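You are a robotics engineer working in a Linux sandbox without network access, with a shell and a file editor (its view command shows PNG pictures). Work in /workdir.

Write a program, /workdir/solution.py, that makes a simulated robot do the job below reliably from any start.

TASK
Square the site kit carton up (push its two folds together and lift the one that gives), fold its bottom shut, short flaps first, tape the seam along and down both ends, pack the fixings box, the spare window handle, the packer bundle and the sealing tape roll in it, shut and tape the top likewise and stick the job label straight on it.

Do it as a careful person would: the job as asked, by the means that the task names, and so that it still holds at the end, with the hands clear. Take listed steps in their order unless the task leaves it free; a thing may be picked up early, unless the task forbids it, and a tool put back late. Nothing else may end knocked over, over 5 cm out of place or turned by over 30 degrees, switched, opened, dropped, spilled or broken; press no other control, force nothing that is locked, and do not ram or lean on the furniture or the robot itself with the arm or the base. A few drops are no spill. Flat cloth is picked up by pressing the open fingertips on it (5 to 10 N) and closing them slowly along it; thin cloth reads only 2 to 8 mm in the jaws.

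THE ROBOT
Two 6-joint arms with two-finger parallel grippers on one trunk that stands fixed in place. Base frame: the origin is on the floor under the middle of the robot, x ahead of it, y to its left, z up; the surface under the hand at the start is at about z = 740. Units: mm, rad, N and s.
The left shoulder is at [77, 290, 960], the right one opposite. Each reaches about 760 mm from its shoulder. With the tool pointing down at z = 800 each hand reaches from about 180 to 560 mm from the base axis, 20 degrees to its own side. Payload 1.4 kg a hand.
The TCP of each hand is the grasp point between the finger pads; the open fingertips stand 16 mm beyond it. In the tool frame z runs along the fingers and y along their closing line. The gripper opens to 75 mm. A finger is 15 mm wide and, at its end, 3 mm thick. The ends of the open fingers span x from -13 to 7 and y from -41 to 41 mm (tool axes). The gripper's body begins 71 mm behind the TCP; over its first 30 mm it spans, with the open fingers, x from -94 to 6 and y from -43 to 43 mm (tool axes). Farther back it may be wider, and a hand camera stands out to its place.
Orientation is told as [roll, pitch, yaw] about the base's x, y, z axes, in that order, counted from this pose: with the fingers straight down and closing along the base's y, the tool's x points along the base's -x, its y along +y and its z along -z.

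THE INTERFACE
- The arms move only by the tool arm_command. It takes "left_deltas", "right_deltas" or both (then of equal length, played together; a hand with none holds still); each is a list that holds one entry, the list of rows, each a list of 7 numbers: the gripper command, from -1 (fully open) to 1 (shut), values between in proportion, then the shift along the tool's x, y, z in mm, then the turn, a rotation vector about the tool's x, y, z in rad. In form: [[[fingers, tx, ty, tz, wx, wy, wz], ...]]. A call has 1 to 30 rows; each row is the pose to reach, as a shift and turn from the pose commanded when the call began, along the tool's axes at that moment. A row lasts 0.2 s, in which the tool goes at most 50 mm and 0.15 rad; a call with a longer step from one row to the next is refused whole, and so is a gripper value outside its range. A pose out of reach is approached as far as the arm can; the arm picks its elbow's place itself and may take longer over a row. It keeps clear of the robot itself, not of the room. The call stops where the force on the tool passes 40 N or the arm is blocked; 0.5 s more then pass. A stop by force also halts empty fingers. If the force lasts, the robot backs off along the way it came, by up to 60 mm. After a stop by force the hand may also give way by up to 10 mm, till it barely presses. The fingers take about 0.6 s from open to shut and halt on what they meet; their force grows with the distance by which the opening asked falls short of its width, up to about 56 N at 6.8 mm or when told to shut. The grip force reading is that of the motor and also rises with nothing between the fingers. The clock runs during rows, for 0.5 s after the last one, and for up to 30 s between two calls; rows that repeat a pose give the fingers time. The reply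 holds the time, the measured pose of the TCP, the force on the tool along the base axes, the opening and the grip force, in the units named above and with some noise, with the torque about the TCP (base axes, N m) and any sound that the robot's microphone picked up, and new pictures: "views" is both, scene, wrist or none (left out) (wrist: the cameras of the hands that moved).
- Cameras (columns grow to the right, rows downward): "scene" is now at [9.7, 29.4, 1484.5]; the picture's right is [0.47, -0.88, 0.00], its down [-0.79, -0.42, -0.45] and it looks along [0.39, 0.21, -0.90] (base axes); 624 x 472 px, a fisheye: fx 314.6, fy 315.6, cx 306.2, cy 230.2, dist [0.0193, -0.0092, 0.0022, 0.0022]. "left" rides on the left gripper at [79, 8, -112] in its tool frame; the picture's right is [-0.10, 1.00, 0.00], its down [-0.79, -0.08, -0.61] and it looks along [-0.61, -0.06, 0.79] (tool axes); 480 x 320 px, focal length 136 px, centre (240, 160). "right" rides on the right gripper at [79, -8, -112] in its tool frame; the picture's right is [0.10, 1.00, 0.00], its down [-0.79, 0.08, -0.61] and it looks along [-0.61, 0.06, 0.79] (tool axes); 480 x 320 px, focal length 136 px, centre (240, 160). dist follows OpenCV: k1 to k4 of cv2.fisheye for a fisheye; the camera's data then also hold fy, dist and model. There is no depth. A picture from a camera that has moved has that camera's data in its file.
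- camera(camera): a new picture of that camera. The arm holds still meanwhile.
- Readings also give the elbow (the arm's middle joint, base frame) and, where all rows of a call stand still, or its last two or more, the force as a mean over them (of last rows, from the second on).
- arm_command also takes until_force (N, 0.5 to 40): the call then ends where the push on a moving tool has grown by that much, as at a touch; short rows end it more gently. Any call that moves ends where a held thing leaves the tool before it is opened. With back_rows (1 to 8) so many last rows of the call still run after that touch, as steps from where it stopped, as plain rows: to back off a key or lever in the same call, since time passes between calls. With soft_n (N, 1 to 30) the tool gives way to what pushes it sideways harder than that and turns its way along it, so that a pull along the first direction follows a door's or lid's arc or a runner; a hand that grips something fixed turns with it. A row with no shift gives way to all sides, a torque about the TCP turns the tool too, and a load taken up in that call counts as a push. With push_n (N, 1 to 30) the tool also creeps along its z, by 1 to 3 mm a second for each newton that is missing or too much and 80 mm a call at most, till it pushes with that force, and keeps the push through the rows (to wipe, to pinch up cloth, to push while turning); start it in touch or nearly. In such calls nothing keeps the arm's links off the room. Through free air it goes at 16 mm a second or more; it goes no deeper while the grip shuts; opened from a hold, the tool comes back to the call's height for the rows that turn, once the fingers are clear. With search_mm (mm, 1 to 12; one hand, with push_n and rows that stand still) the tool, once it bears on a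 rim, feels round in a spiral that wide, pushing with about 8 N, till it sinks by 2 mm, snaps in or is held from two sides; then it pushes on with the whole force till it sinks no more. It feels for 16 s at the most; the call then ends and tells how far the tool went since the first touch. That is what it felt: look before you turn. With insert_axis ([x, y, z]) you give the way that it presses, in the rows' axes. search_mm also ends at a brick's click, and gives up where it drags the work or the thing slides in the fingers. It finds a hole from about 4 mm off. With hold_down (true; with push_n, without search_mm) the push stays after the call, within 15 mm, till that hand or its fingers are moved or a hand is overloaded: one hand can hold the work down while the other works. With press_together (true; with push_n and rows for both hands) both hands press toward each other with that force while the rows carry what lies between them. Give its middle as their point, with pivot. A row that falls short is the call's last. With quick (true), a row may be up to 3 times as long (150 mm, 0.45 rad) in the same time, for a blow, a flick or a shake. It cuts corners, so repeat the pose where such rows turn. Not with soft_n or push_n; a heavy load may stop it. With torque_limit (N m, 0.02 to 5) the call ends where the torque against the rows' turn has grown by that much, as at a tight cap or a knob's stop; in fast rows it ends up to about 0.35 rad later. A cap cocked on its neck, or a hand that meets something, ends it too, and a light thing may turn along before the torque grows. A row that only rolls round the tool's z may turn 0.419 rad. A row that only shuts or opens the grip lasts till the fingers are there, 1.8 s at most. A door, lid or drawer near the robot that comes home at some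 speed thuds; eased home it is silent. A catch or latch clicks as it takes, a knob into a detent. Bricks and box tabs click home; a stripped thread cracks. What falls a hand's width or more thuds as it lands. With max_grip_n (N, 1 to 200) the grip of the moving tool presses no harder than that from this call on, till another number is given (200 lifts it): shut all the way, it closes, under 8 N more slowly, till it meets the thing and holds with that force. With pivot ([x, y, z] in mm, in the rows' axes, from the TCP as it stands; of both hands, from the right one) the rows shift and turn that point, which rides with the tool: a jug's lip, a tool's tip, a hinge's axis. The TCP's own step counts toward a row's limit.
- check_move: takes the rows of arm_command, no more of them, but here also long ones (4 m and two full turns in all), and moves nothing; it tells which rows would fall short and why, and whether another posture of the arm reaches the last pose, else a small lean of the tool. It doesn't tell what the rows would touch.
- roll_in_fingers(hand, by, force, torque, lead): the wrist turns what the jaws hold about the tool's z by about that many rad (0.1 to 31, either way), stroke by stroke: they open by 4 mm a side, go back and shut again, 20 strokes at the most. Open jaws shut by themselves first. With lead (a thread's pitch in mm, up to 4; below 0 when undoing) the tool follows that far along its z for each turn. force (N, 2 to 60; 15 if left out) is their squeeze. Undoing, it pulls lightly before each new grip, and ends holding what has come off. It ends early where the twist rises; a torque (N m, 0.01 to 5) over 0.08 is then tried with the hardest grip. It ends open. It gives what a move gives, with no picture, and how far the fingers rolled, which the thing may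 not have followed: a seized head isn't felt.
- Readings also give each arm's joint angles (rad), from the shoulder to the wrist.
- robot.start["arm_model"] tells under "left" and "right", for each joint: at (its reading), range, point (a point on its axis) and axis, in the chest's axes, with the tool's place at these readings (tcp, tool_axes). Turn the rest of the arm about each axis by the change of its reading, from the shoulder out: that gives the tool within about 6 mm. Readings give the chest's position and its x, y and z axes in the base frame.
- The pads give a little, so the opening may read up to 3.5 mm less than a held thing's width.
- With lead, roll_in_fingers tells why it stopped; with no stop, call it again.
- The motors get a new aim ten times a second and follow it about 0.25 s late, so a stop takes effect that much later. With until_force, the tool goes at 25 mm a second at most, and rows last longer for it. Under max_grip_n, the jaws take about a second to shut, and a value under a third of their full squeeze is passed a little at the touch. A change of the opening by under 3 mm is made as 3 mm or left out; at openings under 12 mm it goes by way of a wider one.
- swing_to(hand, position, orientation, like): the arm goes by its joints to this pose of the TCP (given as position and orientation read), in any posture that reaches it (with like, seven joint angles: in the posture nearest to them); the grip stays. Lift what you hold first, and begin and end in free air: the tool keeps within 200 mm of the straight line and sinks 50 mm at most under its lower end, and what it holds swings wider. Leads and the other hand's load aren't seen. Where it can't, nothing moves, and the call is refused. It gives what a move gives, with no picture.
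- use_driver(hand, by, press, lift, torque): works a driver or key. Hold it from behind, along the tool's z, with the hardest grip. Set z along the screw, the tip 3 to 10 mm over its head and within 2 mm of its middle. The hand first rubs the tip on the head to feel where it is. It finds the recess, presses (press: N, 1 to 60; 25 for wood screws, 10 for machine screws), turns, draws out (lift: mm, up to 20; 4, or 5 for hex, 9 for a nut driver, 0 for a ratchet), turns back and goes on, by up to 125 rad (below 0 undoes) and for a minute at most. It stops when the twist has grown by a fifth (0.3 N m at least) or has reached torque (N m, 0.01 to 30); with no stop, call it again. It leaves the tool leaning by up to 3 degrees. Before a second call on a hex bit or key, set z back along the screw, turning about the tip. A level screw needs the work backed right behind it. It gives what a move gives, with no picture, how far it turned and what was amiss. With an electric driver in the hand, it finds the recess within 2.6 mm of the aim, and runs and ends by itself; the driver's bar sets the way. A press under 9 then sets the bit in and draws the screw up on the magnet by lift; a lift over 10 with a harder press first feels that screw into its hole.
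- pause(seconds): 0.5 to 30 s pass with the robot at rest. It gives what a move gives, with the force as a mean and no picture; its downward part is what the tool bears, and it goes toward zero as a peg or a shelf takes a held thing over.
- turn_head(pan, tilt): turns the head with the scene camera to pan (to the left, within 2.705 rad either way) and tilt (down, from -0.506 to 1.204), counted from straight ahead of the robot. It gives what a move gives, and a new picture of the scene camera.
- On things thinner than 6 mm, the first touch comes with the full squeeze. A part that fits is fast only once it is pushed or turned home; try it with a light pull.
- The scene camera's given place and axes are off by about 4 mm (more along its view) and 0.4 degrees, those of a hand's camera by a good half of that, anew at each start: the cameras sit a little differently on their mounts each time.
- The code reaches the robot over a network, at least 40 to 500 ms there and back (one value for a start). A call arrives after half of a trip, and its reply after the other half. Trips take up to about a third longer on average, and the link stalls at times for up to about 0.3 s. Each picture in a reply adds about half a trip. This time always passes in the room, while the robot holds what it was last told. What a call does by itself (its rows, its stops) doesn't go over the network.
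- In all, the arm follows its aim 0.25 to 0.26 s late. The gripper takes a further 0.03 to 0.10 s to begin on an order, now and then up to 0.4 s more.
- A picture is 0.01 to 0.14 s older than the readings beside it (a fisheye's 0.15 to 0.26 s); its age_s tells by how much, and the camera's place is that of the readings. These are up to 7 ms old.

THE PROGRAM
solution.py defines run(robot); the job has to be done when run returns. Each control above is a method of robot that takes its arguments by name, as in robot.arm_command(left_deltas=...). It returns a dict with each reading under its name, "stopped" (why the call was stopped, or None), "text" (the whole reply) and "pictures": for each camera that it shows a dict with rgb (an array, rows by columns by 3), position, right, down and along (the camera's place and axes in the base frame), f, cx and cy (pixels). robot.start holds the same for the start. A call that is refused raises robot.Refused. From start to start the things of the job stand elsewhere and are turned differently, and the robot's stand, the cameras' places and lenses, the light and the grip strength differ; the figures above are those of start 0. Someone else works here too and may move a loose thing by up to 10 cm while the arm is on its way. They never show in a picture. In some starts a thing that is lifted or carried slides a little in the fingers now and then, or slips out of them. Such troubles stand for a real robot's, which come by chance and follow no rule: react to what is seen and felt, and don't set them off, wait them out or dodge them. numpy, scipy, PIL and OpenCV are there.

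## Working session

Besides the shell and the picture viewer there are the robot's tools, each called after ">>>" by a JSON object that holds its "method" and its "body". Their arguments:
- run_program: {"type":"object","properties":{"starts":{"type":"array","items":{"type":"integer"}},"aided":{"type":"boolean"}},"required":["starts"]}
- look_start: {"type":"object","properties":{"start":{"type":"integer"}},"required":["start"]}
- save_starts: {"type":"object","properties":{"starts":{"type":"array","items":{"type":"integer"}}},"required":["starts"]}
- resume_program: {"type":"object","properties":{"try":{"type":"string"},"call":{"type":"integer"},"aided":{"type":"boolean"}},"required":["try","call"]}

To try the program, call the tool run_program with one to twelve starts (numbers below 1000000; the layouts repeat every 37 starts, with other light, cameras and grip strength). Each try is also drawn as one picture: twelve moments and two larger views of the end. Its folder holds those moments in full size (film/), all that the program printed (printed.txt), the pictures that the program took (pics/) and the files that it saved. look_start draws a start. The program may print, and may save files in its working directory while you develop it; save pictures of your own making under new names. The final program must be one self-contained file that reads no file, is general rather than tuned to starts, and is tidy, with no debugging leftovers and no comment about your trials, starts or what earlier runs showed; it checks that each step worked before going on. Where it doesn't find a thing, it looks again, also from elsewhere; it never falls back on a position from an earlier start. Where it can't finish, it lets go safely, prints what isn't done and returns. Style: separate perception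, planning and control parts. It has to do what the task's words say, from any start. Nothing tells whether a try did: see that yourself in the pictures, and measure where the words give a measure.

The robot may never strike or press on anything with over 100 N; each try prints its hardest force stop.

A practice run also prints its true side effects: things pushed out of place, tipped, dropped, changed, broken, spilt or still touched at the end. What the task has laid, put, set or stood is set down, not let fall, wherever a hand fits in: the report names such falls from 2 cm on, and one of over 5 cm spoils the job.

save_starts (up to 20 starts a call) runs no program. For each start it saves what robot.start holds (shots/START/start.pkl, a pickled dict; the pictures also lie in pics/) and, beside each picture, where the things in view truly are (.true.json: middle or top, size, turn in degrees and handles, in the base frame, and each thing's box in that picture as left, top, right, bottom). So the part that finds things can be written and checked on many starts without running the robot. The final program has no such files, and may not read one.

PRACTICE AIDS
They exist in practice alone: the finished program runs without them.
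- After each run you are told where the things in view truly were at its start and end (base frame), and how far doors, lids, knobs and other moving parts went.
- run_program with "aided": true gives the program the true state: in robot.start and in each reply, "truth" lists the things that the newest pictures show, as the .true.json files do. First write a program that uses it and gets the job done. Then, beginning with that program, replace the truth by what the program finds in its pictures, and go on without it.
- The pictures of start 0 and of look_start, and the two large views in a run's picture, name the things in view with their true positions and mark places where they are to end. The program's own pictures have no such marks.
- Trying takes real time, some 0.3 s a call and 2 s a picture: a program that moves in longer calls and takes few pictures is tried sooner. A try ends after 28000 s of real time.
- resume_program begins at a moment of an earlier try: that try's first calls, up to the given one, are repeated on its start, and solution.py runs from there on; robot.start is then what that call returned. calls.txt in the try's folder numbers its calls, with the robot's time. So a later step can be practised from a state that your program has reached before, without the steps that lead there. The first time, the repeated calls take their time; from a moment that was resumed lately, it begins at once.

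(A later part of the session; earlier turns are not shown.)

```bash
cd /workdir; cat prog/70_job.py
```

```text
# --------------------------------------------------------------------------------------
# The job
# --------------------------------------------------------------------------------------

Held = namedtuple("Held", "thing grasp")  # the thing as it lay before it was picked up


class Workshop:
    """Keeps track of the things, and handles them: it looks, plans, moves and checks."""

    def __init__(self, robot):
        self.arms = Arms(robot)
        self.eyes = Eyes(robot, self.arms)
        self.skills = Skills(self.arms)
        self.bench = None
        self.things = {}  # what lies or stands on the bench, by name
        self.held = {}  # by hand
        self.maybe = []  # what else the carton may have become
        self.lost = []  # things that have slipped or been moved, and are yet to be found
        self.doubted = None  # what last seemed moved; if a clear view finds it unmoved, that counts
        self.homes = {}  # where each thing was first picked up, by name
        self.shunned = []  # spots of the carton at which the present step has kept going wrong
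        self.packed = []

    @property
    def plan(self):
        return Planner(self.bench, self.things, self.shunned)

    def others(self, *names):
        return [thing for name, thing in self.things.items() if name not in names]

    def boxes(self, *names):
        return boxes_of(self.others(*names)) + bench_top()

    def seek(self, expected, picture, anywhere=False):
        """Finds a thing: as it should be, near there, in other shapes, anywhere on the bench, and
        with the head turned. The farther it has to go, the less it asks of the fit."""
        def tries():
            if not anywhere:
                yield 0.78, find(picture, expected, others, 0)
                yield 0.76, find(picture, shapes, others, 130, kind in GRIPS)
            for pan, enough in ((None, 0.62), (0.3, 0.5), (-0.6, 0.5)):
                yield enough, find(self.eyes.head(pan) if pan else picture, middle, others, 660, True)

        kind, best = expected[0].kind, Choice(0.0, None)
        shapes = expected if anywhere else expected + reshaped(expected[-1])
        others = self.others(kind.name)
        middle = [thing.moved(thing.spot._replace(x=self.bench.spot.x - 80, y=self.bench.spot.y))
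                  for thing in shapes]
        for enough, found in tries():
            best = found if found.merit > best.merit + 0.05 else best
            if best.merit >= enough - 0.15 * (kind in GRIPS):
                break
        if best.option is None:
            raise Unseen(kind.name)
        return best.option

    def survey(self):
        for hand in SIDE:
            self.arms.swing(hand, resting(hand))
        self.bench = self.eyes.find_bench()
        picture = self.eyes.head()
        back = Thing(LEAFLET, self.bench.spot._replace(x=self.bench.spot.x + BENCH_DEPTH / 3))
        self.things[LEAFLET.name] = search(picture, back, [], 250, LEAFLET.yaws)[0]
        for kind in (LYING, GUN, FEEDER, *CONTENTS):
            unplaced = Thing(kind, self.bench.spot, (2.0,) if kind is LYING else ())
            self.things[kind.name] = self.seek([unplaced], picture, anywhere=True)
        if slots_favour(picture, self.things["carton"]) < 0:
            self.things["carton"] = turned_round(self.things["carton"])

    def calibrate(self):
        for hand in SIDE:
            sightings = []
            for pose in viewpoints(hand):
                self.arms.travel(hand, pose, self.boxes())
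                sightings.append(self.eyes.sighting(hand))
            self.arms.rest(self.boxes())
            calibration, fit = fit_hand(hand, sightings, [self.bench, *self.others()])
            note('cal',hand,fit.support,fit.points,fit.values[:6]*1000,fit.values[6:9])
            expect(fit.support > 0.4, f"the {hand} hand's pictures do not agree with the head's")
            self.arms.calibration[hand] = calibration

    def look(self, name="carton"):
        """Finds one thing for sure and the others as far as they show, with the arms out of sight."""
        self.arms.rest(self.boxes())
        picture = self.eyes.head()
        expected = [self.things["carton"], *self.maybe]
        carton = self.seek(expected, picture)
        if carton.kind is LYING and (is_flat(carton) or is_square(carton)) and all(
                abs(wrap(carton.spot.yaw - thing.spot.yaw)) > 90 for thing in expected):
            carton = turned_round(carton)
        self.things["carton"], self.maybe = carton, []
        for thing in self.lost[:]:
            with contextlib.suppress(Unseen):
                self.find_again(thing, picture)
                self.lost.remove(thing)
        if any(thing.kind.name == name for thing in self.lost):
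            raise Unseen(name)
        for thing in self.others("carton", LEAFLET.name):
            others = self.others(thing.kind.name)
            found, fit = refine([picture], thing, others)
            if thing.kind.name == name:
                found = self.seek([thing], picture)
            elif fit.points < 30 or fit.support < 0.6:
                found = fit.points >= 30 and find(picture, [thing], others, 130, True).option
            self.things[thing.kind.name] = found or thing
        note('look',[(n[:4],np.array(t.spot).round().tolist()) for n,t in self.things.items()])
        return self.things.get(name)

    def find_again(self, thing, picture):
        """A thing that was lost over the open carton and doesn't lie beside it is in it."""
        carton = self.things["carton"]
        if carton.kind is UPRIGHT and thing.kind in CONTENTS and gap_on_bench(*(
                each.boxes()[0] for each in (carton, thing))) < 0:
            beside = find(picture, [thing], self.others(thing.kind.name), 220, True)
            if beside.merit < 0.65:
                self.packed.append(thing.kind)
                return
        self.things[thing.kind.name] = self.seek([thing], picture)

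    def confirm(self, thing, hand=None):
        """Checks that a thing has not been moved while the hands came. With a hand's camera,
        it gives the thing as that hand has to meet it."""
        others = self.others(thing.kind.name)
        if hand:
            found, fit = refine([self.eyes.wrist(hand)], thing, others)
            note('confirm',thing.kind.name,hand,np.array(found.spot)-thing.spot,fit.support,fit.points)
            if fits(fit) and apart(found.spot, thing.spot) < 18:
                return found
        cleared = self.doubted and self.doubted.kind is thing.kind and near(self.doubted.spot, thing.spot, 3, 2)
        if not cleared and (has_moved(self.eyes.head(), thing, others)
                            or hand and fit.support < 0.3 and fit.points > 30):
            self.doubted = thing
            if thing.kind.name != "carton":
                self.lost.append(thing)
            raise Trouble(f"the {thing.kind.name} has been moved")
        return thing

    def track(self, carton, leeway=0.0):
        """Where the carton is that the hands hold shut, if it is seen to have slid by over a leeway."""
        picture, shut = self.eyes.head(), [carton._replace(angles=SHUT)]
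        found = first_good((find(picture, shut, self.others("carton"), radius) for radius in (0, 50)), 0.7)
        if found.merit > 0.7 and not near(found.option.spot, carton.spot, leeway, leeway / 3):
            note('slid',np.array(found.option.spot)-carton.spot)
            self.things["carton"] = carton = carton.moved(found.option.spot)
        return carton

    def approach(self, aims, opening=0.0):
        self.arms.fingers(**dict.fromkeys(aims, opening))
        for hand, aim in aims.items():
            self.arms.travel(hand, aim.pose, self.boxes())

    def take(self, hand, thing, grasp):
        self.approach({hand: Aim(above(compose(thing.frame, grasp), HOVER))}, jaws_for(thing.kind, grasp))
        seen = self.confirm(thing, hand)
        self.homes.setdefault(thing.kind.name, thing.spot)
        self.skills.grip(hand, seen, grasp)
        return seen

    def pick(self, hand, thing, grasp):
        self.held[hand] = Held(self.take(hand, thing, grasp), grasp)
        del self.things[thing.kind.name]
        self.skills.lift(hand, HOVER)
        expect(self.skills.holds(hand), f"the {thing.kind.name} has slipped")

    def put(self, hand, target):
        thing, grasp = self.held[hand]
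        pose = compose(target, grasp)
        self.arms.travel(hand, above(pose, 45), self.boxes())
        self.skills.set_down(hand, pose, 45)
        self.things[thing.kind.name] = thing.moved(spot_of(target))
        del self.held[hand]

    def move_thing(self, way):
        """Carries out a drag or a transfer."""
        name = way.thing.kind.name
        if isinstance(way, Drag):
            self.approach({press.hand: pressing_on(press, way.thing.spot, 40) for press in way.presses})
            self.confirm(way.thing)
            self.things[name] = way.thing.moved(way.spot)
            self.maybe = [way.thing] if name == "carton" else []
            self.skills.drag(way)
        elif is_slid(way.thing.kind, way.grasp):
            gun = self.take(way.hand, way.thing, way.grasp)
            self.things[name] = gun.moved(spot_of(way.target))
            self.skills.slide(way.hand, gun, way.grasp, spot_of(way.target))
        else:
            self.pick(way.hand, way.thing, way.grasp)
            self.put(way.hand, way.target)

    def shift(self, choice):
        hold, landed = choice.option_or("no hold is found for the carton")
        note('shift',choice.merit,np.array(landed.spot),hold[-2:])
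        carton = self.things["carton"]
        if isinstance(hold, FlapHold):
            self.approach({"left": by_the_flap(hold, 0, 55)}, 44.0)
        else:
            self.approach({hand: beside(hand, hold) for hand in SIDE})
        self.confirm(carton)
        self.things["carton"], self.maybe = landed, [carton]
        if isinstance(hold, FlapHold):
            self.skills.move_by_the_flap(hold)
        else:
            self.skills.shift(hold)

    def bring(self, spot_for):
        """Carries the standing carton until it is where a planner's method wants it.
        After a near miss it aims off by as much."""
        aimed = None
        for _ in range(5):
            carton = self.look()
            spot = spot_for(self.plan, carton)
            if spot == carton.spot:
                return carton
            if aimed and near(carton.spot, aimed, 20, 7) and near(carton.spot, spot, 20, 7):
                spot = Spot(*np.add(spot, aimed) - carton.spot)
            self.shift(self.plan.carry(carton, spot))
            aimed = self.things["carton"].spot
        raise Trouble("the carton does not get to its place")

    def withdraw(self):
        """Stops pushing, puts back what the hands hold, and takes them clear of wherever the carton may be."""
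        self.arms.relax()
        if self.held:
            self.arms.wait(2.5)  # jaws that have lost a thing take a while to shut
        boxes = boxes_of(self.others() + self.maybe)
        for hand in list(self.held):
            if not self.skills.holds(hand):
                thing, grasp = self.held.pop(hand)
                self.arms.load[hand] = NOTHING
                self.lost.append(thing.moved(spot_of(compose(self.arms.pose(hand), seen_from(grasp, BASE)))))
        for hand in SIDE:
            if hand not in self.held and 1 < self.arms.opening(hand) and self.arms.asked[hand] == 0:
                self.skills.let_go(hand, 20)
            if gap_to_boxes(self.arms.balls(hand), boxes) < 12:
                self.arms.back_off(hand)
        for hand in sorted(SIDE, key=self.held.__contains__):
            if hand in self.held:
                self.put(hand, self.held[hand].thing.frame)
            self.arms.rest(self.boxes() + boxes_of(self.maybe), [hand])


class Job(Workshop):
    """The steps of the job. Each starts from what it sees, so that it can be tried again."""

    def __init__(self, robot):
        super().__init__(robot)
        self.pinch = None  # how the label is held

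    def prepare(self):
        self.survey()
        self.calibrate()

    def make_room(self):
        for _ in range(10):
            self.look()
            way = self.plan.clearing()
            if way is None:
                return
            self.move_thing(way)

    def square(self):
        for _ in range(10):
            lying = self.look()
            spot = self.plan.squaring_spot(lying) if lying.kind is LYING else lying.spot
            if spot != lying.spot:
                self.move_thing(self.plan.drag(lying, spot).option_or("the carton can't be dragged"))
            elif is_square(lying):
                return lying
            else:
                self.approach({hand: before_fold(hand, lying) for hand in SIDE})
                self.confirm(lying)
                self.things["carton"], self.maybe = lying._replace(angles=(90.0,)), [lying]
                self.skills.open_up(lying)
        raise Trouble("the carton does not stay square")

    def turn_bottom_up(self):
        for _ in range(4):
            carton = self.square()
            if carton.kind is UPSIDE_DOWN:
                return
            self.shift(self.plan.stand_up(carton))
        raise Trouble("the carton does not stand up")

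    def turn_upright(self):
        for _ in range(7):
            carton = self.look()
            if carton.kind is UPRIGHT:
                return
            self.shift(self.plan.tip_upright(carton) if carton.kind is ON_END else self.plan.tip_on_end(carton))
        raise Trouble("the carton does not turn over")

    def fold_short_flaps(self):
        carton = self.bring(Planner.folding_spot)
        self.approach({hand: on_short_flap(hand, carton, 0, gap=22) for hand in SIDE})
        carton = self.confirm(carton)
        self.maybe = [carton._replace(angles=(85.0, 85.0, *carton.angles[2:]))]
        angles = np.linspace(0, OVERBEND[carton.kind], 13)
        expect(self.skills.bend_flaps(on_short_flap, carton, angles, 30), "the short flaps do not go down")
        self.things["carton"] = self.maybe.pop()

    def crease(self, carton, side):
        def start():
            return carton.angles[2 if side > 0 else 3]

        crease = self.plan.crease(carton, side).option_or("a long flap is out of reach")
        self.approach({crease.hand: creasing(crease, carton, start(), 55)}, 44.0)
        carton = self.confirm(carton)
        rests = (CREASE_REST, carton.angles[3]) if side > 0 else (carton.angles[2], CREASE_REST)
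        self.things["carton"] = carton._replace(angles=(*carton.angles[:2], *rests))
        self.skills.crease(crease, carton, start())

    def fold_long_flaps(self):
        if min(self.look().angles[:2]) < 70:
            self.fold_short_flaps()
        carton = self.bring(Planner.taping_spot)
        for side in uncreased(carton):
            self.crease(carton, side)
            carton = self.look()
        start = min(carton.angles[2:])
        self.approach({hand: on_long_flap(hand, carton, start, gap=25) for hand in SIDE})
        carton = self.confirm(carton)
        if not self.skills.bend_flaps(on_long_flap, carton, np.linspace(start, 90, 7), 10):
            self.things["carton"] = carton._replace(angles=(60.0, 60.0, *carton.angles[2:]))
            raise Trouble("the long flaps do not go down")
        self.things["carton"] = carton._replace(angles=(88.0, 88.0, LONG_FLAP_REST, LONG_FLAP_REST))

    def lay_gun_to_hand(self):
        for enough in (0.8, 0.5, 0.5, 0.2):
            gun = self.look(GUN.name)
            if self.plan.to_hand(gun) > enough:
                return gun
            self.move_thing(self.plan.gun_to_hand().option_or("the tape gun is out of reach"))
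        raise Trouble("the tape gun can't be laid to hand")

    def taped(self):
        carton = self.look()
        seam, end = tape_share(self.eyes.head(), carton)
        note('taped',seam,end,np.array(carton.angles))
        return min(carton.angles) > 75 and seam > 0.8 and end > 0.5

    def tape(self):
        if not self.taped():
            self.run_the_gun_over()
            self.withdraw()
            expect(self.taped(), "the tape does not lie along the seam and down the end")

    def run_the_gun_over(self):
        if min(self.things["carton"].angles) < 38:
            self.fold_long_flaps()
        self.lay_gun_to_hand()
        carton = self.bring(Planner.taping_spot)
        self.pick("right", self.things[GUN.name], TAPING_GRASP)
        self.approach({"left": astride_seam(carton, 70)}, WIDE_OPEN)
        carton = self.confirm(carton)
        expect(self.skills.hold_shut(carton, astride_seam) < 20, "the flaps do not stay down")
        carton = self.track(carton)
        taping = Taping(self.arms, carton)
        taping.find_carton(self.boxes())
        taping.up_the_far_end()
        taping.over_the_far_edge()
        self.skills.follow({"left": [astride_seam(carton, 0), astride_seam(carton, 35)]})
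        self.arms.fingers(left=0.0)
        self.skills.follow({"left": [beside_seam(carton, 45)]}, 12)
        self.skills.hold_shut(carton, beside_seam)
        taping.carton = carton = self.track(carton, 8)
        taping.down_the_near_end(taping.along_the_seam())
        self.things["carton"], self.maybe = carton._replace(angles=SHUT), [carton]
        expect(taping.cut(), "the tape is not cut")
        self.skills.follow({"left": [beside_seam(carton), beside_seam(carton, 50)]})
        self.arms.rest(self.boxes(), ["left"])

    def get_at(self, kind):
        """Slides the carton aside to move a thing that it may hide or crowd, and back again."""
        self.bring(Planner.spot_aside)
        thing = self.look(kind.name)
        self.move_thing(self.plan.storing(thing).option_or(f"the {kind.name} is out of reach"))
        self.bring(Planner.packing_spot)

    def put_in(self, way):
        carton, kind, height = self.things["carton"], way.thing.kind, OVER_FLAPS - way.target.p[2]
        self.pick(way.hand, way.thing, way.grasp)
        self.arms.travel(way.hand, above(compose(way.target, way.grasp), height), self.boxes())
        frame, berth = self.confirm(carton).frame, seen_from(carton.frame, way.target)
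        self.skills.set_down(way.hand, compose(compose(frame, berth), way.grasp), height,
                             BERTHS[kind].aside * frame.R[:, 1])
        del self.held[way.hand]
        self.packed.append(kind)

    def pack(self, kind):
        if not self.packed:
            self.bring(Planner.packing_spot)
        for _ in range(4):
            way = None
            with contextlib.suppress(Unseen):
                way = self.look(kind.name) and self.plan.packing(kind)
            if kind in self.packed:
                return
            if way is None:
                self.get_at(kind)
            elif way.target.p[2] == TABLE:
                self.move_thing(way)
            else:
                return self.put_in(way)
        raise Trouble(f"the {kind.name} can't be brought into reach")

    def put_gun_back(self):
        for leeway in (28, 34, 38, 42):
            gun = self.look(GUN.name)
            if near(gun.spot, self.homes[GUN.name], leeway, 0.58 * leeway):
                return
            self.move_thing(self.plan.gun_home(self.homes[GUN.name]).option_or("the tape gun's place is out of reach"))
        raise Trouble("the tape gun is not back in its place")

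    def take_label(self):
        carton = self.bring(Planner.labelling_spot)
        pinch = self.plan.labelling(carton).option_or("the label is out of reach")
        feeder = self.look(FEEDER.name)
        self.approach({pinch.hand: pinching(pinch, label_frame(feeder), *LABEL_PEEL[0], back=50)}, 32.0)
        frame = label_frame(self.confirm(feeder))
        self.skills.peel_label(pinch, frame)
        self.approach({pinch.hand: pinching(pinch, compose(rim(carton), pinch.place), *LABEL_LAY[0])})
        left_behind = find_label(self.eyes.head(), frame)[1]
        note('feeder',left_behind.support,left_behind.points)
        expect(left_behind.points < 20 or left_behind.support < 0.6, "the label has stayed on its feeder")
        self.pinch = pinch

    def lay_label(self):
        """The other hand presses the label's far part on before the fingers let its end go."""
        pinch, carton = self.pinch, self.things["carton"]
        if self.arms.asked[pinch.hand] > 0:
            return
        if self.arms.at_rest(pinch.hand):
            carton = self.look()
            self.approach({pinch.hand: pinching(pinch, compose(rim(carton), pinch.place), *LABEL_LAY[0])})
        target, other = compose(rim(self.confirm(carton)), pinch.place), OTHER[pinch.hand]
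        for way in LABEL_LAY:
            self.arms.settle(pinch.hand, pinching(pinch, target, *way), 2, step=4)
        self.approach({other: on_label(other, carton, target, 35, 50)})
        self.skills.press_label(other, carton, target, 35)
        self.skills.let_label_go(pinch, target)
        self.skills.follow({other: [on_label(other, carton, target, 35, 50)]})

    def label_on(self, carton):
        target = compose(rim(carton), self.pinch.place)
        label, fit = find_label(self.eyes.head(), target)
        note('label',np.array(label.spot)-spot_of(target),fit.support,fit.points)
        expect(fits(fit), "the label is not seen on the carton")
        return pose_of(label.spot, target.p[2])

    def press_label_on(self):
        carton, hand = self.look(), OTHER[self.pinch.hand]
        label = self.label_on(carton)
        self.approach({hand: on_label(hand, carton, label, 48, 50)})
        for x in range(48, -49, -16):
            self.skills.press_label(hand, carton, label, x)
            self.skills.follow({hand: [on_label(hand, carton, label, x, 22)]})
        carton = self.look()
        skew = wrap(spot_of(self.label_on(carton)).yaw - carton.spot.yaw, 180)
        if abs(skew) > 6:
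            print(f"The label has stuck {abs(skew):.0f} degrees askew.")

    def steps(self):
        shutting = (("fold the {} short flaps", self.fold_short_flaps),
                    ("fold the {} long flaps", self.fold_long_flaps), ("tape the {}", self.tape))
        return [("find the things", self.prepare),
                ("make room", self.make_room),
                ("square the carton up", self.square),
                ("turn its bottom up", self.turn_bottom_up),
                *((what.format("bottom"), step) for what, step in shutting),
                ("turn it upright", self.turn_upright),
                *(("pack the " + kind.name, functools.partial(self.pack, kind)) for kind in CONTENTS),
                *((what.format("top"), step) for what, step in shutting),
                ("take the label", self.take_label),
                ("lay it on the carton", self.lay_label),
                ("press it on", self.press_label_on),
                ("put the tape gun back", self.put_gun_back)]

    def attempt(self, step, patience=4):
        """Runs a step, and after a trouble takes the hands clear and runs it again, with the carton
        elsewhere if an arm is hindered twice. What has only slipped is picked up again more often."""
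        def mentions(pattern):
            return sum(bool(re.search(pattern, trouble)) for trouble in troubles)

        troubles, self.shunned = [], []
        while True:
            try:
                if troubles:
                    self.withdraw()
                return step()
            except (Trouble, self.arms.robot.Refused) as trouble:
                say('TROUBLE',trouble)
                troubles.append(str(trouble))
                if len(troubles) - 0.6 * mentions("left the tool|has slipped") > patience:
                    raise Trouble(troubles[-1]) from None
                if mentions("free way|falls short|blocked|force|reach|no hold|feels nothing") > 1:
                    self.shunned += [self.things["carton"].spot] if "carton" in self.things else []

    def leave(self):
        """Leaves an unfinished job as tidy as it can be left."""
        for step in (self.withdraw, self.put_gun_back) if GUN.name in self.homes else (self.withdraw,):
                self.attempt(step, 1)


def run(robot):
    job = Job(robot)
    steps = job.steps()
    for n, (_, step) in enumerate(steps):
        try:
            job.attempt(step)
        except Exception as trouble:
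            job.leave()
            print(f"Stopped because {trouble}. Not done:", "; ".join(name for name, _ in steps[n:]))
            return
    print("The carton is packed, taped and labelled.")
```

```bash
cd /workdir; cat prog/65_skills.py
```

```text
class Skills:
    """The motions that touch things. Each begins with the hands at its first aims, in free air."""

    def __init__(self, arms):
        self.arms = arms

    def miss(self, paths):
        """How far the worse hand is from the end of its path."""
        return max(np.linalg.norm(self.arms.reached(hand, path[-1]) - path[-1].point)
                   for hand, path in paths.items())

    def follow(self, paths, step=6.0, stay=0):
        self.arms.move(step, 0.06, stay, **paths)
        note('follow',{h:(self.arms.reached(h,p[-1])-p[-1].point).round().tolist() for h,p in paths.items()})
        return self.miss(paths)

    def holds(self, hand):
        return self.arms.asked[hand] == 0 and self.arms.opening(hand) > 9

    def grip(self, hand, thing, grasp):
        arms, grip, pose = self.arms, GRIPS[thing.kind], compose(thing.frame, grasp)
        for height, tries in ((50, 1), (43, 1), (36, 1), (22, 1), (10, 1), (0, 2)):
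            over = arms.settle(hand, Aim(above(pose, height)), tries, tries - 1.0, step=8)[2] - pose.p[2] - height
            expect(height > 10 or over < 11, f"the fingers land on the {thing.kind.name}")
        arms.fingers(grip.force, **{hand: 0.0})
        note('grip',thing.kind.name,arms.opening(hand),arms.pose(hand).p-pose.p)
        expect(self.holds(hand) and arms.opening(hand) < grip.width + 12 + 10 * lean_of(grasp),
               f"the {thing.kind.name} is not in the jaws")
        arms.load[hand] = Load(grip.weight, balance_point(thing.kind, grasp), carried(thing, grasp))

    def lift(self, hand, height):
        pose = self.arms.pose(hand)
        self.arms.move(6.0, stay=1, **{hand: [Aim(raised(pose, 15))]})
        self.arms.move(12.0, stay=1, **{hand: [Aim(above(pose, height))]})

    def slide(self, hand, thing, grasp, spot):
        """Moves a gripped thing along the bench, which bears half of its weight."""
        arms = self.arms
        arms.load[hand] = arms.load[hand]._replace(weight=arms.load[hand].weight / 2)
        path = [Aim(compose(pose_of(between(thing.spot, spot, share)), grasp)) for share in np.linspace(0, 1, 9)]
        self.follow({hand: path}, 8, 1)
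        arms.settle(hand, path[-1], 6, 4.0, UP)
        arms.load[hand] = NOTHING
        arms.trim[hand] = np.zeros(3)
        arms.move(4.0, stay=1, **{hand: [Aim(arms.pose(hand))]})
        arms.fingers(**{hand: jaws_for(thing.kind, grasp)})
        arms.move(10.0, **{hand: [Aim(above(arms.pose(hand), HOVER))]})

    def lower(self, hand, pose, height):
        """Lowers a held thing to a pose and hands its weight over. Gives how far it stays above."""
        arms, load = self.arms, self.arms.load[hand]
        arms.settle(hand, Aim(above(pose, height)), 3)
        arms.trim[hand][2] = 0.0
        arms.settle(hand, Aim(raised(pose, 12)), 2, step=10, against=UP)
        arms.load[hand] = load._replace(weight=0.0)
        for down in (1, 3, 6):
            over = arms.settle(hand, Aim(pose, -down * UP), 1, step=4)[2] - pose.p[2]
            if over < 3:
                break
        else:
            arms.move(4.0, stay=1, **{hand: [Aim(raised(pose, over))]})
        arms.load[hand] = load
        return over

    def set_down(self, hand, pose, height, aside=(0, 0, 0)):
        """From a height above the pose, and a step aside each time that something is in the way."""
        arms = self.arms
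        for n, leeway in enumerate((14, 14, 44)):
            place = Pose(pose.p + n * np.array(aside), pose.R)
            if self.lower(hand, place, height) < leeway:
                break
            note('caught',arms.pose(hand).p-pose.p)
        else:
            arms.move(10.0, **{hand: [Aim(above(place, height))]})
            raise Trouble(f"what the {hand} hand holds does not go down")
        note('set',arms.opening(hand),arms.pose(hand).p-pose.p)
        self.let_go(hand, 8 if height > HOVER else 18)
        arms.move(10.0, **{hand: [Aim(above(place, height))]})

    def let_go(self, hand, by):
        """Opens the jaws a little, and again if the thing has turned and jams between them."""
        for _ in range(3):
            self.arms.fingers(**{hand: min(self.arms.opening(hand) + by, WIDE_OPEN)})
            if self.arms.squeeze(hand) < 2.5:
                break
        self.arms.load[hand] = NOTHING

    def drag(self, drag):
        def paths(spots, up=0.0, down=0.0):
            return {press.hand: [pressing_on(press, spot, up, down) for spot in spots] for press in drag.presses}

        start, down = drag.thing.spot, 11.0 if drag.thing.kind is GUN else 7.0 if is_flat(drag.thing) else 4.0
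        self.follow(paths([start], 6))
        self.follow(paths([start], 0, down), stay=1)
        self.follow(paths([between(start, drag.spot, share) for share in np.linspace(0, 1, 9)], 0, down), 8)
        for _ in range(2):
            for hand, (aim,) in paths([drag.spot]).items():
                self.arms.trim[hand] += np.clip(aim.point - self.arms.reached(hand, aim), -15, 15) * (1, 1, 0)
            self.follow(paths([drag.spot], 0, down), stay=1)
        self.arms.trim = {hand: np.zeros(3) for hand in SIDE}
        self.follow(paths([drag.spot], 0, down))
        self.follow(paths([drag.spot], 40), 10)

    def push_folds_together(self, frame):
        """Gives the places, in the flat carton's frame, where the fingertips meet its folds."""
        def tips():
            return {hand: seen_from(frame, Pose(self.arms.tip(hand), frame.R)).p for hand in SIDE}

        def at(places, out, push, down):
            return {hand: [at_fold(hand, frame, places[hand] - SIDE[hand] * out * X, push, down)] for hand in SIDE}

        self.follow(at({hand: fold + 2 * UP for hand, fold in FLAT_FOLDS.items()}, 18, 0, 3), 8)
        self.follow(at({hand: FLAT_FOLDS[hand] + tip * UP for hand, tip in tips().items()}, -10, 3, 1.5), 4)
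        met = tips()
        note('folds',met)
        expect(abs(met["right"][0] - met["left"][0] - LENGTH - WIDTH - 8) < 22, "the fingertips miss the folds")
        self.follow({hand: [opening_up(hand, frame, met[hand], 0)] for hand in SIDE}, 5)
        return tips()

    def open_up(self, lying):
        """Lifts the fold that gives, and takes it past square because the card springs back.
        Till its new creases give way the carton rises like a plank, and is pushed harder."""
        def through(first, last, harder=0.0):
            self.follow(both(lambda hand, angle: opening_up(hand, frame, starts[hand], angle, harder),
                             np.linspace(first, last, 2 + int(abs(last - first) / 5))), stay=2 * (last < 70))

        def flat():
            note('span',np.linalg.norm(self.arms.tip("right") - self.arms.tip("left")))
            return np.linalg.norm(self.arms.tip("right") - self.arms.tip("left")) > LENGTH + WIDTH - 22

        frame, angle = lying.frame, lying.angles[0]
        starts = FLAT_FOLDS
        if is_flat(lying):
            starts = self.push_folds_together(frame)
            through(0, 60)
            angle = 60
            for harder in (3, 7, 11, 15, 19):
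                if not flat():
                    break
                through(68, 68, harder)
            if flat():
                through(60, 0)
                raise Trouble("the carton stays flat")
        through(angle, 100)
        through(100, 143)
        self.arms.wait(8)
        back = [opening_up("right", frame, starts["right"], angle) for angle in (130, 110, 100)]
        self.follow({"right": back[:2] + [Aim(raised(back[2].pose, 55))]}, 10)

    def reach_flap(self, hand, before, at):
        for aim in (before, at):
            self.arms.settle(hand, Aim(aim.pose), 3)

    def pinch_flap(self, hand):
        self.arms.fingers(25.0, **{hand: 0.0})
        note('pinch',self.arms.opening(hand))
        expect(1 < self.arms.opening(hand) < 15, "the flap is not in the jaws")

    def crease(self, crease, carton, start):
        def path(angles, down):
            return {crease.hand: [creasing(crease, carton, angle, 0, down) for angle in angles]}

        self.reach_flap(crease.hand, creasing(crease, carton, start, 50), creasing(crease, carton, start))
        self.pinch_flap(crease.hand)
        self.follow(path([start], 6), 4, 1)
        self.follow(path(np.linspace(start, CREASED, 9), 6), 4, 5)
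        self.follow(path(np.linspace(CREASED, CREASE_REST, 5), 4), 5)
        self.follow(path([CREASE_REST], 0), 5)
        self.arms.fingers(**{crease.hand: 40.0})
        self.follow({crease.hand: [creasing(crease, carton, CREASE_REST, 60)]}, 8)

    def move_by_the_flap(self, hold):
        """Slanted jaws would break the flap's crease, so they first lift it into line with them."""
        def path(first, last, count):
            return {"left": [by_the_flap(hold, share, 0, CARTON_WEIGHT * np.clip(min(10 * share - 2, 8 - 10 * share), 0, 1))
                             for share in np.linspace(first, last, count)]}

        arms, in_line = self.arms, 0.0
        self.reach_flap("left", by_the_flap(hold, 0, 50), by_the_flap(hold, 0))
        for lifted in range(7, hold.slant - 8, 7):
            arms.fingers(25.0, left=10 + 0.7 * (hold.slant + 7 - lifted))
            arms.trim["left"][2] = max(arms.trim["left"][2], 6)
            in_line = np.interp(lifted, 90 - np.array(TIPPED[1]), TIPPED[0])
            arms.settle("left", by_the_flap(hold, in_line), 3, 5.0)
            note('cage',lifted,arms.opening('left'),arms.pose('left').p-by_the_flap(hold,in_line).pose.p)
        self.pinch_flap("left")
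        arms.trim["left"] /= 2
        self.follow(path(in_line, 1, 21), 8, 2)
        self.arms.fingers(left=40.0)
        self.follow({"left": [by_the_flap(hold, 1, 60)]}, 8)

    def shift(self, hold):
        """Takes the carton between the fingertips and sets it down where the hold ends."""
        def spread():
            return np.linalg.norm(self.arms.tip("left") - self.arms.tip("right")) - 2 * hold.half

        self.follow(both(lambda hand, force: swinging(hand, hold, 0, force), (0, SQUEEZE)), 5, 1)
        for first, last in ((0, 0.3), (0.3, 0.7), (0.7, 1)):
            note('spread',spread())
            expect(abs(spread()) < 25, "the carton is not between the fingertips")
            self.follow(both(lambda hand, share: swinging(hand, hold, share, SQUEEZE),
                             np.linspace(first, last, 7)), 8, 2 * (last > 0.5))
        self.follow({hand: [swinging(hand, hold, 1), beside(hand, hold, True)] for hand in SIDE})

    def bend_flaps(self, on_flap, carton, angles, seconds):
        """Takes a pair of flaps through some angles, each hand pushing square on its flap and as
        hard as that needs, and keeps them so while the creases set. Tells whether they went all the way."""
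        def reached(hand, angle):
            tip = self.arms.reached(hand, on_flap(hand, carton, angle))
            return min(angle + np.arange(-30, 16),
                       key=lambda tried: np.linalg.norm(on_flap(hand, carton, tried).point - tip))

        pushes, bent, back = dict.fromkeys(SIDE, 2.5), dict.fromkeys(SIDE, angles[0]), []
        for angle in angles:
            for _ in range(6):
                self.follow({hand: [on_flap(hand, carton, angle)._replace(
                    force=on_flap(hand, carton, min(bent[hand], angle), pushes[hand]).force)] for hand in SIDE}, 4, 1)
                for hand in SIDE:
                    bent[hand] = reached(hand, angle)
                    pushes[hand] = np.clip(pushes[hand] + np.clip((angle - bent[hand]) / 7, -1.5, 1.5), 1.5, 10)
                note('bend',angle,np.array(list(pushes.values())),np.array([angle-bent[h] for h in SIDE]))
                if angle - min(bent.values()) < 6:
                    break
            back.insert(0, angle - 10)
            astray = self.miss(both(lambda hand, angle: on_flap(hand, carton, angle), [angle])) > 24
            if astray:
                break
        else:
            self.arms.wait(seconds)
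        self.follow(both(lambda hand, angle: on_flap(hand, carton, angle, gap=18),
                         [angle for angle in back if angle > 0.25 * back[0]] or [0]), 8)
        return not astray

    def hold_shut(self, carton, hold):
        """Gives by how much the fingertips end above or below the shut flaps."""
        self.follow({"left": [hold(carton, 20, 4), hold(carton, 0, 18)]}, stay=1)
        return abs(self.arms.reached("left", hold(carton))[2] - hold(carton).point[2])

    def peel_label(self, pinch, frame):
        """Jaws that meet more than the label have caught the feeder's lip, and take it shorter."""
        arms, hand = self.arms, pinch.hand
        arms.settle(hand, pinching(pinch, frame, *LABEL_PEEL[0], back=35), 3)
        for back in (0, 7, 14):
            arms.fingers(**{hand: 32.0})
            arms.settle(hand, pinching(pinch, frame, *LABEL_PEEL[0], back=back), 3)
            arms.fingers(**{hand: 0.0})
            note('label pinch',arms.opening(hand))
            if arms.opening(hand) < 1.5:
                return self.follow({hand: [pinching(pinch, frame, *way, back=back) for way in LABEL_PEEL]}, 4)
        raise Trouble("the jaws catch the label's feeder")

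    def press_label(self, hand, carton, label, x):
        """From above and in one spot, because wiping would drag the carton."""
        self.follow({hand: [on_label(hand, carton, label, x, 22)]}, 10, 1)
        self.follow({hand: [on_label(hand, carton, label, x, 0, 6)]}, stay=2)

    def let_label_go(self, pinch, target):
        self.arms.fingers(**{pinch.hand: 8.0})
        self.follow({pinch.hand: [pinching(pinch, target, *LABEL_LAY[-1], back=55)]}, 3)


class Taping:
    """Runs the gun's roller over a carton. Where its faces are is felt with the gun itself."""

    END, TOP = TO_END + ROLLER_RADIUS, CARD + ROLLER_RADIUS  # where the roller's middle runs
    PRESS = 7.0
    YIELD = 1.25  # how far the roller reads to be past a wall, in mm for each newton of the push

    def __init__(self, arms, carton):
        self.arms, self.carton = arms, carton
        self.error, self.sunk = np.zeros(3), 0.0

    def aim(self, x, y, z, slope, force=NO_FORCE):
        return with_roller(self.carton, self.error + (x, y, self.TOP + z), slope, force)

    def go(self, x, z, slope, force=NO_FORCE, y=0.0, tries=1):
        aim = self.aim(x, y, z, slope, force)
        here = self.arms.settle("right", aim, tries, 2.0 if tries > 1 else 0.0)
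        miss = (here - aim.point) @ rim(self.carton).R
        note('tape',np.array([x,y,z,slope]),force,'miss',rim(self.carton).R.T@(here-aim.point),'F',rim(self.carton).R.T@self.arms.felt('right',here),self.arms.reply.get('heard') or '')
        return miss

    def feel(self, x, z, slope, way, y=0.0, gap=20.0):
        """Finds the face that the roller should meet at a place, coming along a way."""
        start, R = np.array([x, y, z]) - gap * way, rim(self.carton).R
        self.go(start[0], start[2], slope, y=start[1], tries=3)
        met = self.arms.feel("right", self.aim(*start, slope), R @ way, gap + 25)
        error = (met - self.aim(x, y, z, slope).point) @ R @ way
        note('felt',way,error)
        self.error += error * way

    def lean(self, x, z, slope, way, forces):
        for force in forces:
            self.go(x, z, slope, force * way)

    def find_carton(self, boxes):
        slope, side = slope_at_side(self.carton), -TO_SIDE - ROLLER[2]
        self.arms.travel("right", (self.aim(80, side - 30, 20, slope) if slope else self.aim(85, 0, 45, 85)).pose, boxes)
        if slope:
            self.feel(80, -40, slope, Y, side, 25)
            self.error -= 2 * Y
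            self.go(80, -40, slope, y=side - 20)
            self.go(80, 30, slope, y=side - 20)
        self.feel(85, 0, 85, -UP)
        self.go(85, 15, 85)
        self.go(self.END + 25, 15, 85)
        self.feel(self.END, -60, 88, -X, gap=25)

    def up_the_far_end(self):
        for press in (self.PRESS, self.PRESS + 2):
            self.arms.heard = ""
            self.lean(self.END, -60, 88, -X, (2, 4.5, press))
            for z in (-50, -40, -32, -25, -20):
                miss = self.go(self.END, z, 88, -press * X)
            self.error[0] += miss[0] + self.YIELD * press
            self.go(self.END, -20, 88, -3 * X)
            if "rip" in self.arms.heard:
                return
            self.go(self.END, -20, 88)
            self.go(self.END + 12, -60, 88, tries=2)
        raise Trouble("the tape does not take hold")

    def over_the_far_edge(self):
        """The roller has to bear close to the edge, and starts again farther in if it runs off."""
        def bears(x, press):
            ahead, _, up = self.go(x, 0, 85, press * np.array([-0.06, 0, -1]))
            return x + ahead < self.END - 13 and up > -8

        self.go(self.END + 4, 4, 86)
        for x in self.END - np.array([22, 27, 33]):
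            self.go(x, 4, 85, tries=4)
            if all(bears(x, press) for press in (2, 4, 5.5, self.PRESS)):
                return self.along_the_seam((36, 50))
            self.arms.trim["right"] = np.zeros(3)
            self.go(self.END + 6, 0, 85)
            self.go(self.END + 6, 14, 85)
        raise Trouble("the roller runs off the carton's edge")

    def along_the_seam(self, distances=(70, 95, 120, 145, 170, 195, 209, 218, 225)):
        """Gives how far the roller has dropped over the near edge, if it got there early."""
        sunk = []
        for x in self.END - np.array(distances):
            sunk.append(self.go(x, 0, seam_slope(x), -self.PRESS * UP)[2])
            if x < 50 - self.END and sunk[-1] < sunk[-2] - 10:
                self.sunk = sunk[-2]
                return sunk[-2] - sunk[-1]
        self.sunk = sunk[-1]
        return 0.0

    def down_the_near_end(self, dropped):
        slope, first = seam_slope(-self.END), -np.clip(dropped, 20, 40)
        self.error[2] += self.sunk
        if not dropped:
            self.lean(self.END - 225, 0, slope, -UP, (3, 0))
            self.go(-self.END - 11, 2, slope)
        self.feel(-self.END, first, slope, X)
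        self.lean(-self.END, first - 1, slope, X, (1.5, 3, 5, self.PRESS))
        for z in np.linspace(first, -60, 5)[1:]:
            self.go(-self.END, z, slope, self.PRESS * X)

    def cut(self):
        """Tilts the blade into the tape."""
        self.arms.heard = ""
        for slope in range(48, 74, 5):
            self.go(-self.END, -60, slope, 5 * X)
            if "snap" in self.arms.heard:
                break
        self.lean(-self.END, -60, slope, X, (2, 0))
        self.go(-self.END - 30, -50, 50)
        with contextlib.suppress(Trouble):
            self.go(-self.END - 30, -50, 50, y=-70)
        return "snap" in self.arms.heard
```

```bash
cd /workdir; cat prog/20_arm.py; cat tmp/off.py; cat tmp/h3.py; cat tmp/ed.py
```

```text
# --------------------------------------------------------------------------------------
# Model of the robot
# --------------------------------------------------------------------------------------

SIDE = {"left": 1.0, "right": -1.0}
OTHER = {"left": "right", "right": "left"}
LIMITS = np.array([[-2.583, 3.019], [-1.536, 2.059], [0.45, 3.054],
                   [-1.536, 1.536], [0.035, 3.107], [-2.059, 2.059]])
STIFFNESS = np.array([80.0, 80.0, 80.0, 10.0, 10.0, 10.0])  # N m per rad
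UPPER_ARM, FOREARM, ELBOW_OFFSET, WRIST_LINK = 264.0, 245.0, 60.0, 74.0
STRAIGHT = math.atan2(ELBOW_OFFSET, FOREARM)  # the elbow's angle in a straight arm
WRIST_TO_TCP = np.array([44.0, 0.0, 166.3])
FINGERTIP = np.array([-3.0, 0.0, 16.0])
WIDE_OPEN = 75.0
FRICTION = np.array([10.0, 22.0, 20.0, 18.0, 14.0, 10.0])  # the joints' dead bands, in mrad


def shoulder(hand):
    return np.array([60.0, 300.0 * SIDE[hand], 960.0])


def inverse(hand, pose):
    """Joint angles for a pose; the elbow's angle passes its limit if the pose is too far off."""
    x, z = pose.R[:, 0], pose.R[:, 2]
    wrist = pose.p - pose.R @ WRIST_TO_TCP - shoulder(hand)
    swing = math.atan2(wrist[1], wrist[0])
    out = np.array([math.cos(swing), math.sin(swing), 0.0])
    aside = math.asin(max(-1.0, min(1.0, z[1] * out[0] - z[0] * out[1])))
    pitch = math.atan2(-z[2], z @ out)
    if pitch < -2:
        pitch += 2 * math.pi
    r = math.hypot(wrist[0], wrist[1]) - 20.0 - WRIST_LINK * math.cos(pitch)
    h = wrist[2] + WRIST_LINK * math.sin(pitch)
    a, b = UPPER_ARM, math.hypot(FOREARM, ELBOW_OFFSET)
    d = min(max(math.hypot(r, h), 20.0), a + b - 0.01)
    lift = math.atan2(r, h) - math.acos((a * a + d * d - b * b) / (2 * a * d))
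    elbow = STRAIGHT + math.pi - math.acos((a * a + b * b - d * d) / (2 * a * b))
    flex = pitch - (lift + elbow - math.pi / 2)
    elbow -= max(0.0, math.hypot(r, h) - d) / 200
    unrolled = -math.sin(pitch) * out - math.cos(pitch) * UP
    roll = math.atan2(cross(unrolled, x) @ z, unrolled @ x)
    s = SIDE[hand]
    return np.array([-s * swing, lift, elbow, flex, math.pi / 2 + s * aside, -s * roll])


def chain(hand, q):
    """The tool's pose, and a point on and the direction of each joint's axis."""
    s = SIDE[hand]
    out = np.array([math.cos(q[0]), -s * math.sin(q[0]), 0.0])
    across = np.array([-out[1], out[0], 0.0])

    def way(pitch):
        return math.cos(pitch) * out - math.sin(pitch) * UP

    fore = q[1] + q[2] - math.pi / 2
    pitch, aside, roll = fore + q[3], s * (q[4] - math.pi / 2), -s * q[5]
    root = shoulder(hand) + 20.0 * out
    elbow = root + UPPER_ARM * way(q[1] - math.pi / 2)
    flexor = elbow + FOREARM * way(fore) + ELBOW_OFFSET * way(fore - math.pi / 2)
    wrist = flexor + WRIST_LINK * way(pitch)
    z = math.cos(aside) * way(pitch) + math.sin(aside) * across
    unrolled = way(pitch + math.pi / 2)
    x = math.cos(roll) * unrolled + math.sin(roll) * cross(z, unrolled)
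    R = np.array([x, cross(z, x), z]).T
    points = np.array([shoulder(hand), root, elbow, flexor, wrist, wrist])
    axes = np.array([-s * UP, across, across, across, -s * unrolled, -s * z])
    return Pose(wrist + R @ WRIST_TO_TCP, R), points, axes


def resting(hand):
    return Pose(np.array([130.0, 570.0 * SIDE[hand], 1010.0]), about_z(75 * SIDE[hand]) @ TOOL_DOWN)


def forward(hand, q):
    return chain(hand, q)[0]


def joint_margin(q):
    return float(np.minimum(q - LIMITS[:, 0], LIMITS[:, 1] - q).min())


def ease(q):
    """1 or more if the joints are well within their limits and the arm has some reach to spare."""
    spare = 64.5 * ((q[2] - STRAIGHT) ** 2 - (LIMITS[2, 0] - STRAIGHT) ** 2)
    return min(joint_margin(q) / 0.15, spare / 12)


def within_limits(q):
    """An elbow that is too straight is bent in such a way that the hand only draws back."""
    bend = max(LIMITS[2, 0] + 0.015 - max(q[2], STRAIGHT), 0.0)
    return np.clip(q - bend / 2 * np.array([0, 1, 0, 1, 0, 0]), LIMITS[:, 0] + 0.015, LIMITS[:, 1] - 0.015)


def reachable(hand, pose):
    """The pose itself, or a near one that keeps inside the joints' limits."""
    q = inverse(hand, pose)
    return pose if joint_margin(q) > 0.01 else forward(hand, within_limits(q))


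def give(hand, q, at):
    """How far each joint gives way, per newton along each axis, when the tool pushes at a point."""
    _, points, axes = chain(hand, q)
    return np.cross(axes, at - points) / 1000 / STIFFNESS[:, None]


def droop(hand, q, weight, centre):
    """How far the tool sinks under a weight that acts at a point in its axes."""
    pose = forward(hand, q)
    return np.linalg.norm(forward(hand, q + give(hand, q, point(pose, *centre)) @ (weight * UP)).p - pose.p)


class Calibration(namedtuple("Calibration", "joints shift mount")):
    """What has to be added to an arm's joint readings, to its place and to its camera's pose."""

    SPREAD = np.array([0.03] * 6 + [6.0, 5.0, 3.0] + [2.0] * 3 + [0.004] * 3)

    @classmethod
    def of(cls, values):
        return cls(values[:6], values[6:9], Pose(values[9:12], rotation(values[12:])))

    def tool(self, hand, q):
        p, R = forward(hand, q + self.joints)
        return Pose(p + self.shift, R)

    def readings(self, hand, pose):
        return inverse(hand, Pose(pose.p - self.shift, pose.R)) - self.joints


FINGER_BALLS = np.array([(-3, 1, 11, 5), (-8, 2, 4, 6), (1, 2, 2, 5), (-13, 3, -8, 9), (-2, 3, -9, 8),
                         (-22, 5, -22, 12), (-6, 5, -23, 11), (-42, 8, -38, 15), (-10, 8, -42, 15),
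                         (-70, 8, -56, 14)], float)
PALM_BALLS = np.array([(x, y, -80, 22) for x in (-16, -44, -72) for y in (-21, 21)]
                      + [(-44, 0, z, 31) for z in (-115, -140, -165)]
                      + [(x, 0, -113 - x / 12, 7) for x in range(0, 70, 11)] + [(90, 0, -120, 16)],
                      float)


def hand_balls(opening):
    finger = FINGER_BALLS + [0, opening / 2, 0, 0]
    return np.vstack([finger, finger * [1, -1, 1, 1], PALM_BALLS])


def carried_by(pose, balls):
    return np.hstack([pose.p + balls[:, :3] @ pose.R.T, balls[:, 3:]])


def arm_balls(hand, q, on_tool):
    """Balls that fill the arm, after those that ride on its tool."""
    pose, (_, root, elbow, flexor, wrist, _), axes = chain(hand, q)
    back, link = SIDE[hand] * axes[4], unit(wrist - flexor)
    offset = cross(unit(flexor - elbow), axes[1])
    balls = [(*wrist + back * d - link * e, r)
             for d, e, r in ((35, 0, 32), (60, 0, 31), (60, 35, 28), (35, 60, 30), (0, 74, 40))]
    balls += [(*elbow + (flexor - elbow) * t + offset * 30 * (1 - t), r)
              for t, r in zip(np.linspace(0, 0.85, 7), (58, 52, 42, 36, 34, 34, 34))]
    balls += [(*root + (elbow - root) * t, r)
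              for t, r in zip(np.linspace(0.2, 0.85, 5), (45, 42, 42, 45, 52))]
    return np.vstack([carried_by(pose, on_tool), balls])


BASE = Pose(np.zeros(3), np.eye(3))
TRUNK = [block(BASE, (-80, -420, 860), (160, 420, 895)),
         block(BASE, (-80, -50, 890), (5, 50, 1550)),
         *(block(BASE, (-80, 245 * s, 790), (178, 420 * s, 900)) for s in SIDE.values())]


def gap_to_body(hand, balls):
    """Of an arm's balls from the trunk, and of its hand and wrist from its own shoulder."""
    joint = np.array([[*shoulder(hand) + 18 * X, 68.0]])
    return min(gap_to_boxes(balls[:-10], TRUNK), gap_between_balls(balls[:-12], joint))
exec(open('/workdir/tmp/h3.py').read())
import glob
np.set_printoptions(precision=2,suppress=True,linewidth=220)
allv=[]
for r in sorted(glob.glob('runs/08[78]_*')+glob.glob('runs/09[2-9]_*')+glob.glob('runs/1*')):
    r=r[5:]
    try: C=LOG(r)['calls']
    except Exception: continue
    o=[]; lag={h:0 for h in SIDE}; seen=set()
    for p,c,nx in zip(C,C[1:],C[2:]):
        names=[s.split(':')[0] for s in c['stack']]; pn=[s.split(':')[0] for s in p['stack']]
        for h in SIDE:
            x=p['reply']; told=fancy(c['told'])[h]
            lag[h]=max(lag[h],np.linalg.norm(x[h+'_position']-told.p))
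            if 'travel' in names and c['name']=='arm_command' and 'travel' not in pn and np.linalg.norm(fancy(nx['told'])[h].p-told.p)>5:
                held=x[h+'_gripper_force']>5 and x[h+'_opening']>9
                dq=inverse(h,told)-np.delete(np.array(x[h+'_joint angles']),2); v=np.abs(dq*1000/FRICTION).max()
                if not held:
                    allv.append(v)
                    if v>2.6 and h not in seen: o.append('#%d %s %.1f lag%.0f %s'%(c['n'],h[0],v,lag[h],pn[2:5][-1])); seen.add(h)
                    if v<2: seen.discard(h)
                lag[h]=0
    if o: print(r,'; '.join(o[:6]))
print(np.percentile(allv,[50,90,95,99,100]),len(allv))
exec(open('/workdir/tmp/h2.py').read())
_s=open('/workdir/prog/90_dev.py').read(); exec(_s[:_s.index('class Spy')])
def note(*a): pass
say=print
def RUN(r): return sorted(glob.glob('/workdir/runs/%s*'%r))[-1]
class Lazy(dict):
    def __missing__(s,k): return cv2.imdecode(s['png'],1) if k=='rgb' else None
def PICS(r):
    import os
    if not os.path.exists(RUN(r)+'/pics.bin'): return LOG(r)['pics']
    o=[]; f=open(RUN(r)+'/pics.bin','rb')
    while f.peek(1): o.append(Lazy(pickle.load(f)))
    return o
def P3(e):
    p=Picture(e['rgb'],fancy(e['camera']),e['balls'],e['tint'],fancy(e['bench'])); return p
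def TT(e): return {t['name'].replace('site kit carton ',''):t for t in e['truth'] or []}
def CK(r,k): return fancy(pickle.load(open(RUN(r)+'/ck_%d.pkl'%k,'rb')))
def sub(f,a,b,c=1):
    import glob
    f=glob.glob('/workdir/prog/%s*'%f)[0]; s=open(f).read(); assert a in s,(f,a); assert c!=1 or s.count(a)==1,('many',a); open(f,'w').write(s.replace(a,b))
def cut(f,a,b,new=''):
    import glob
    f=glob.glob('/workdir/prog/%s*'%f)[0]; s=open(f).read(); i=s.index(a); j=s.index(b,i+1) if b else len(s); open(f,'w').write(s[:i]+new+s[j:])
```

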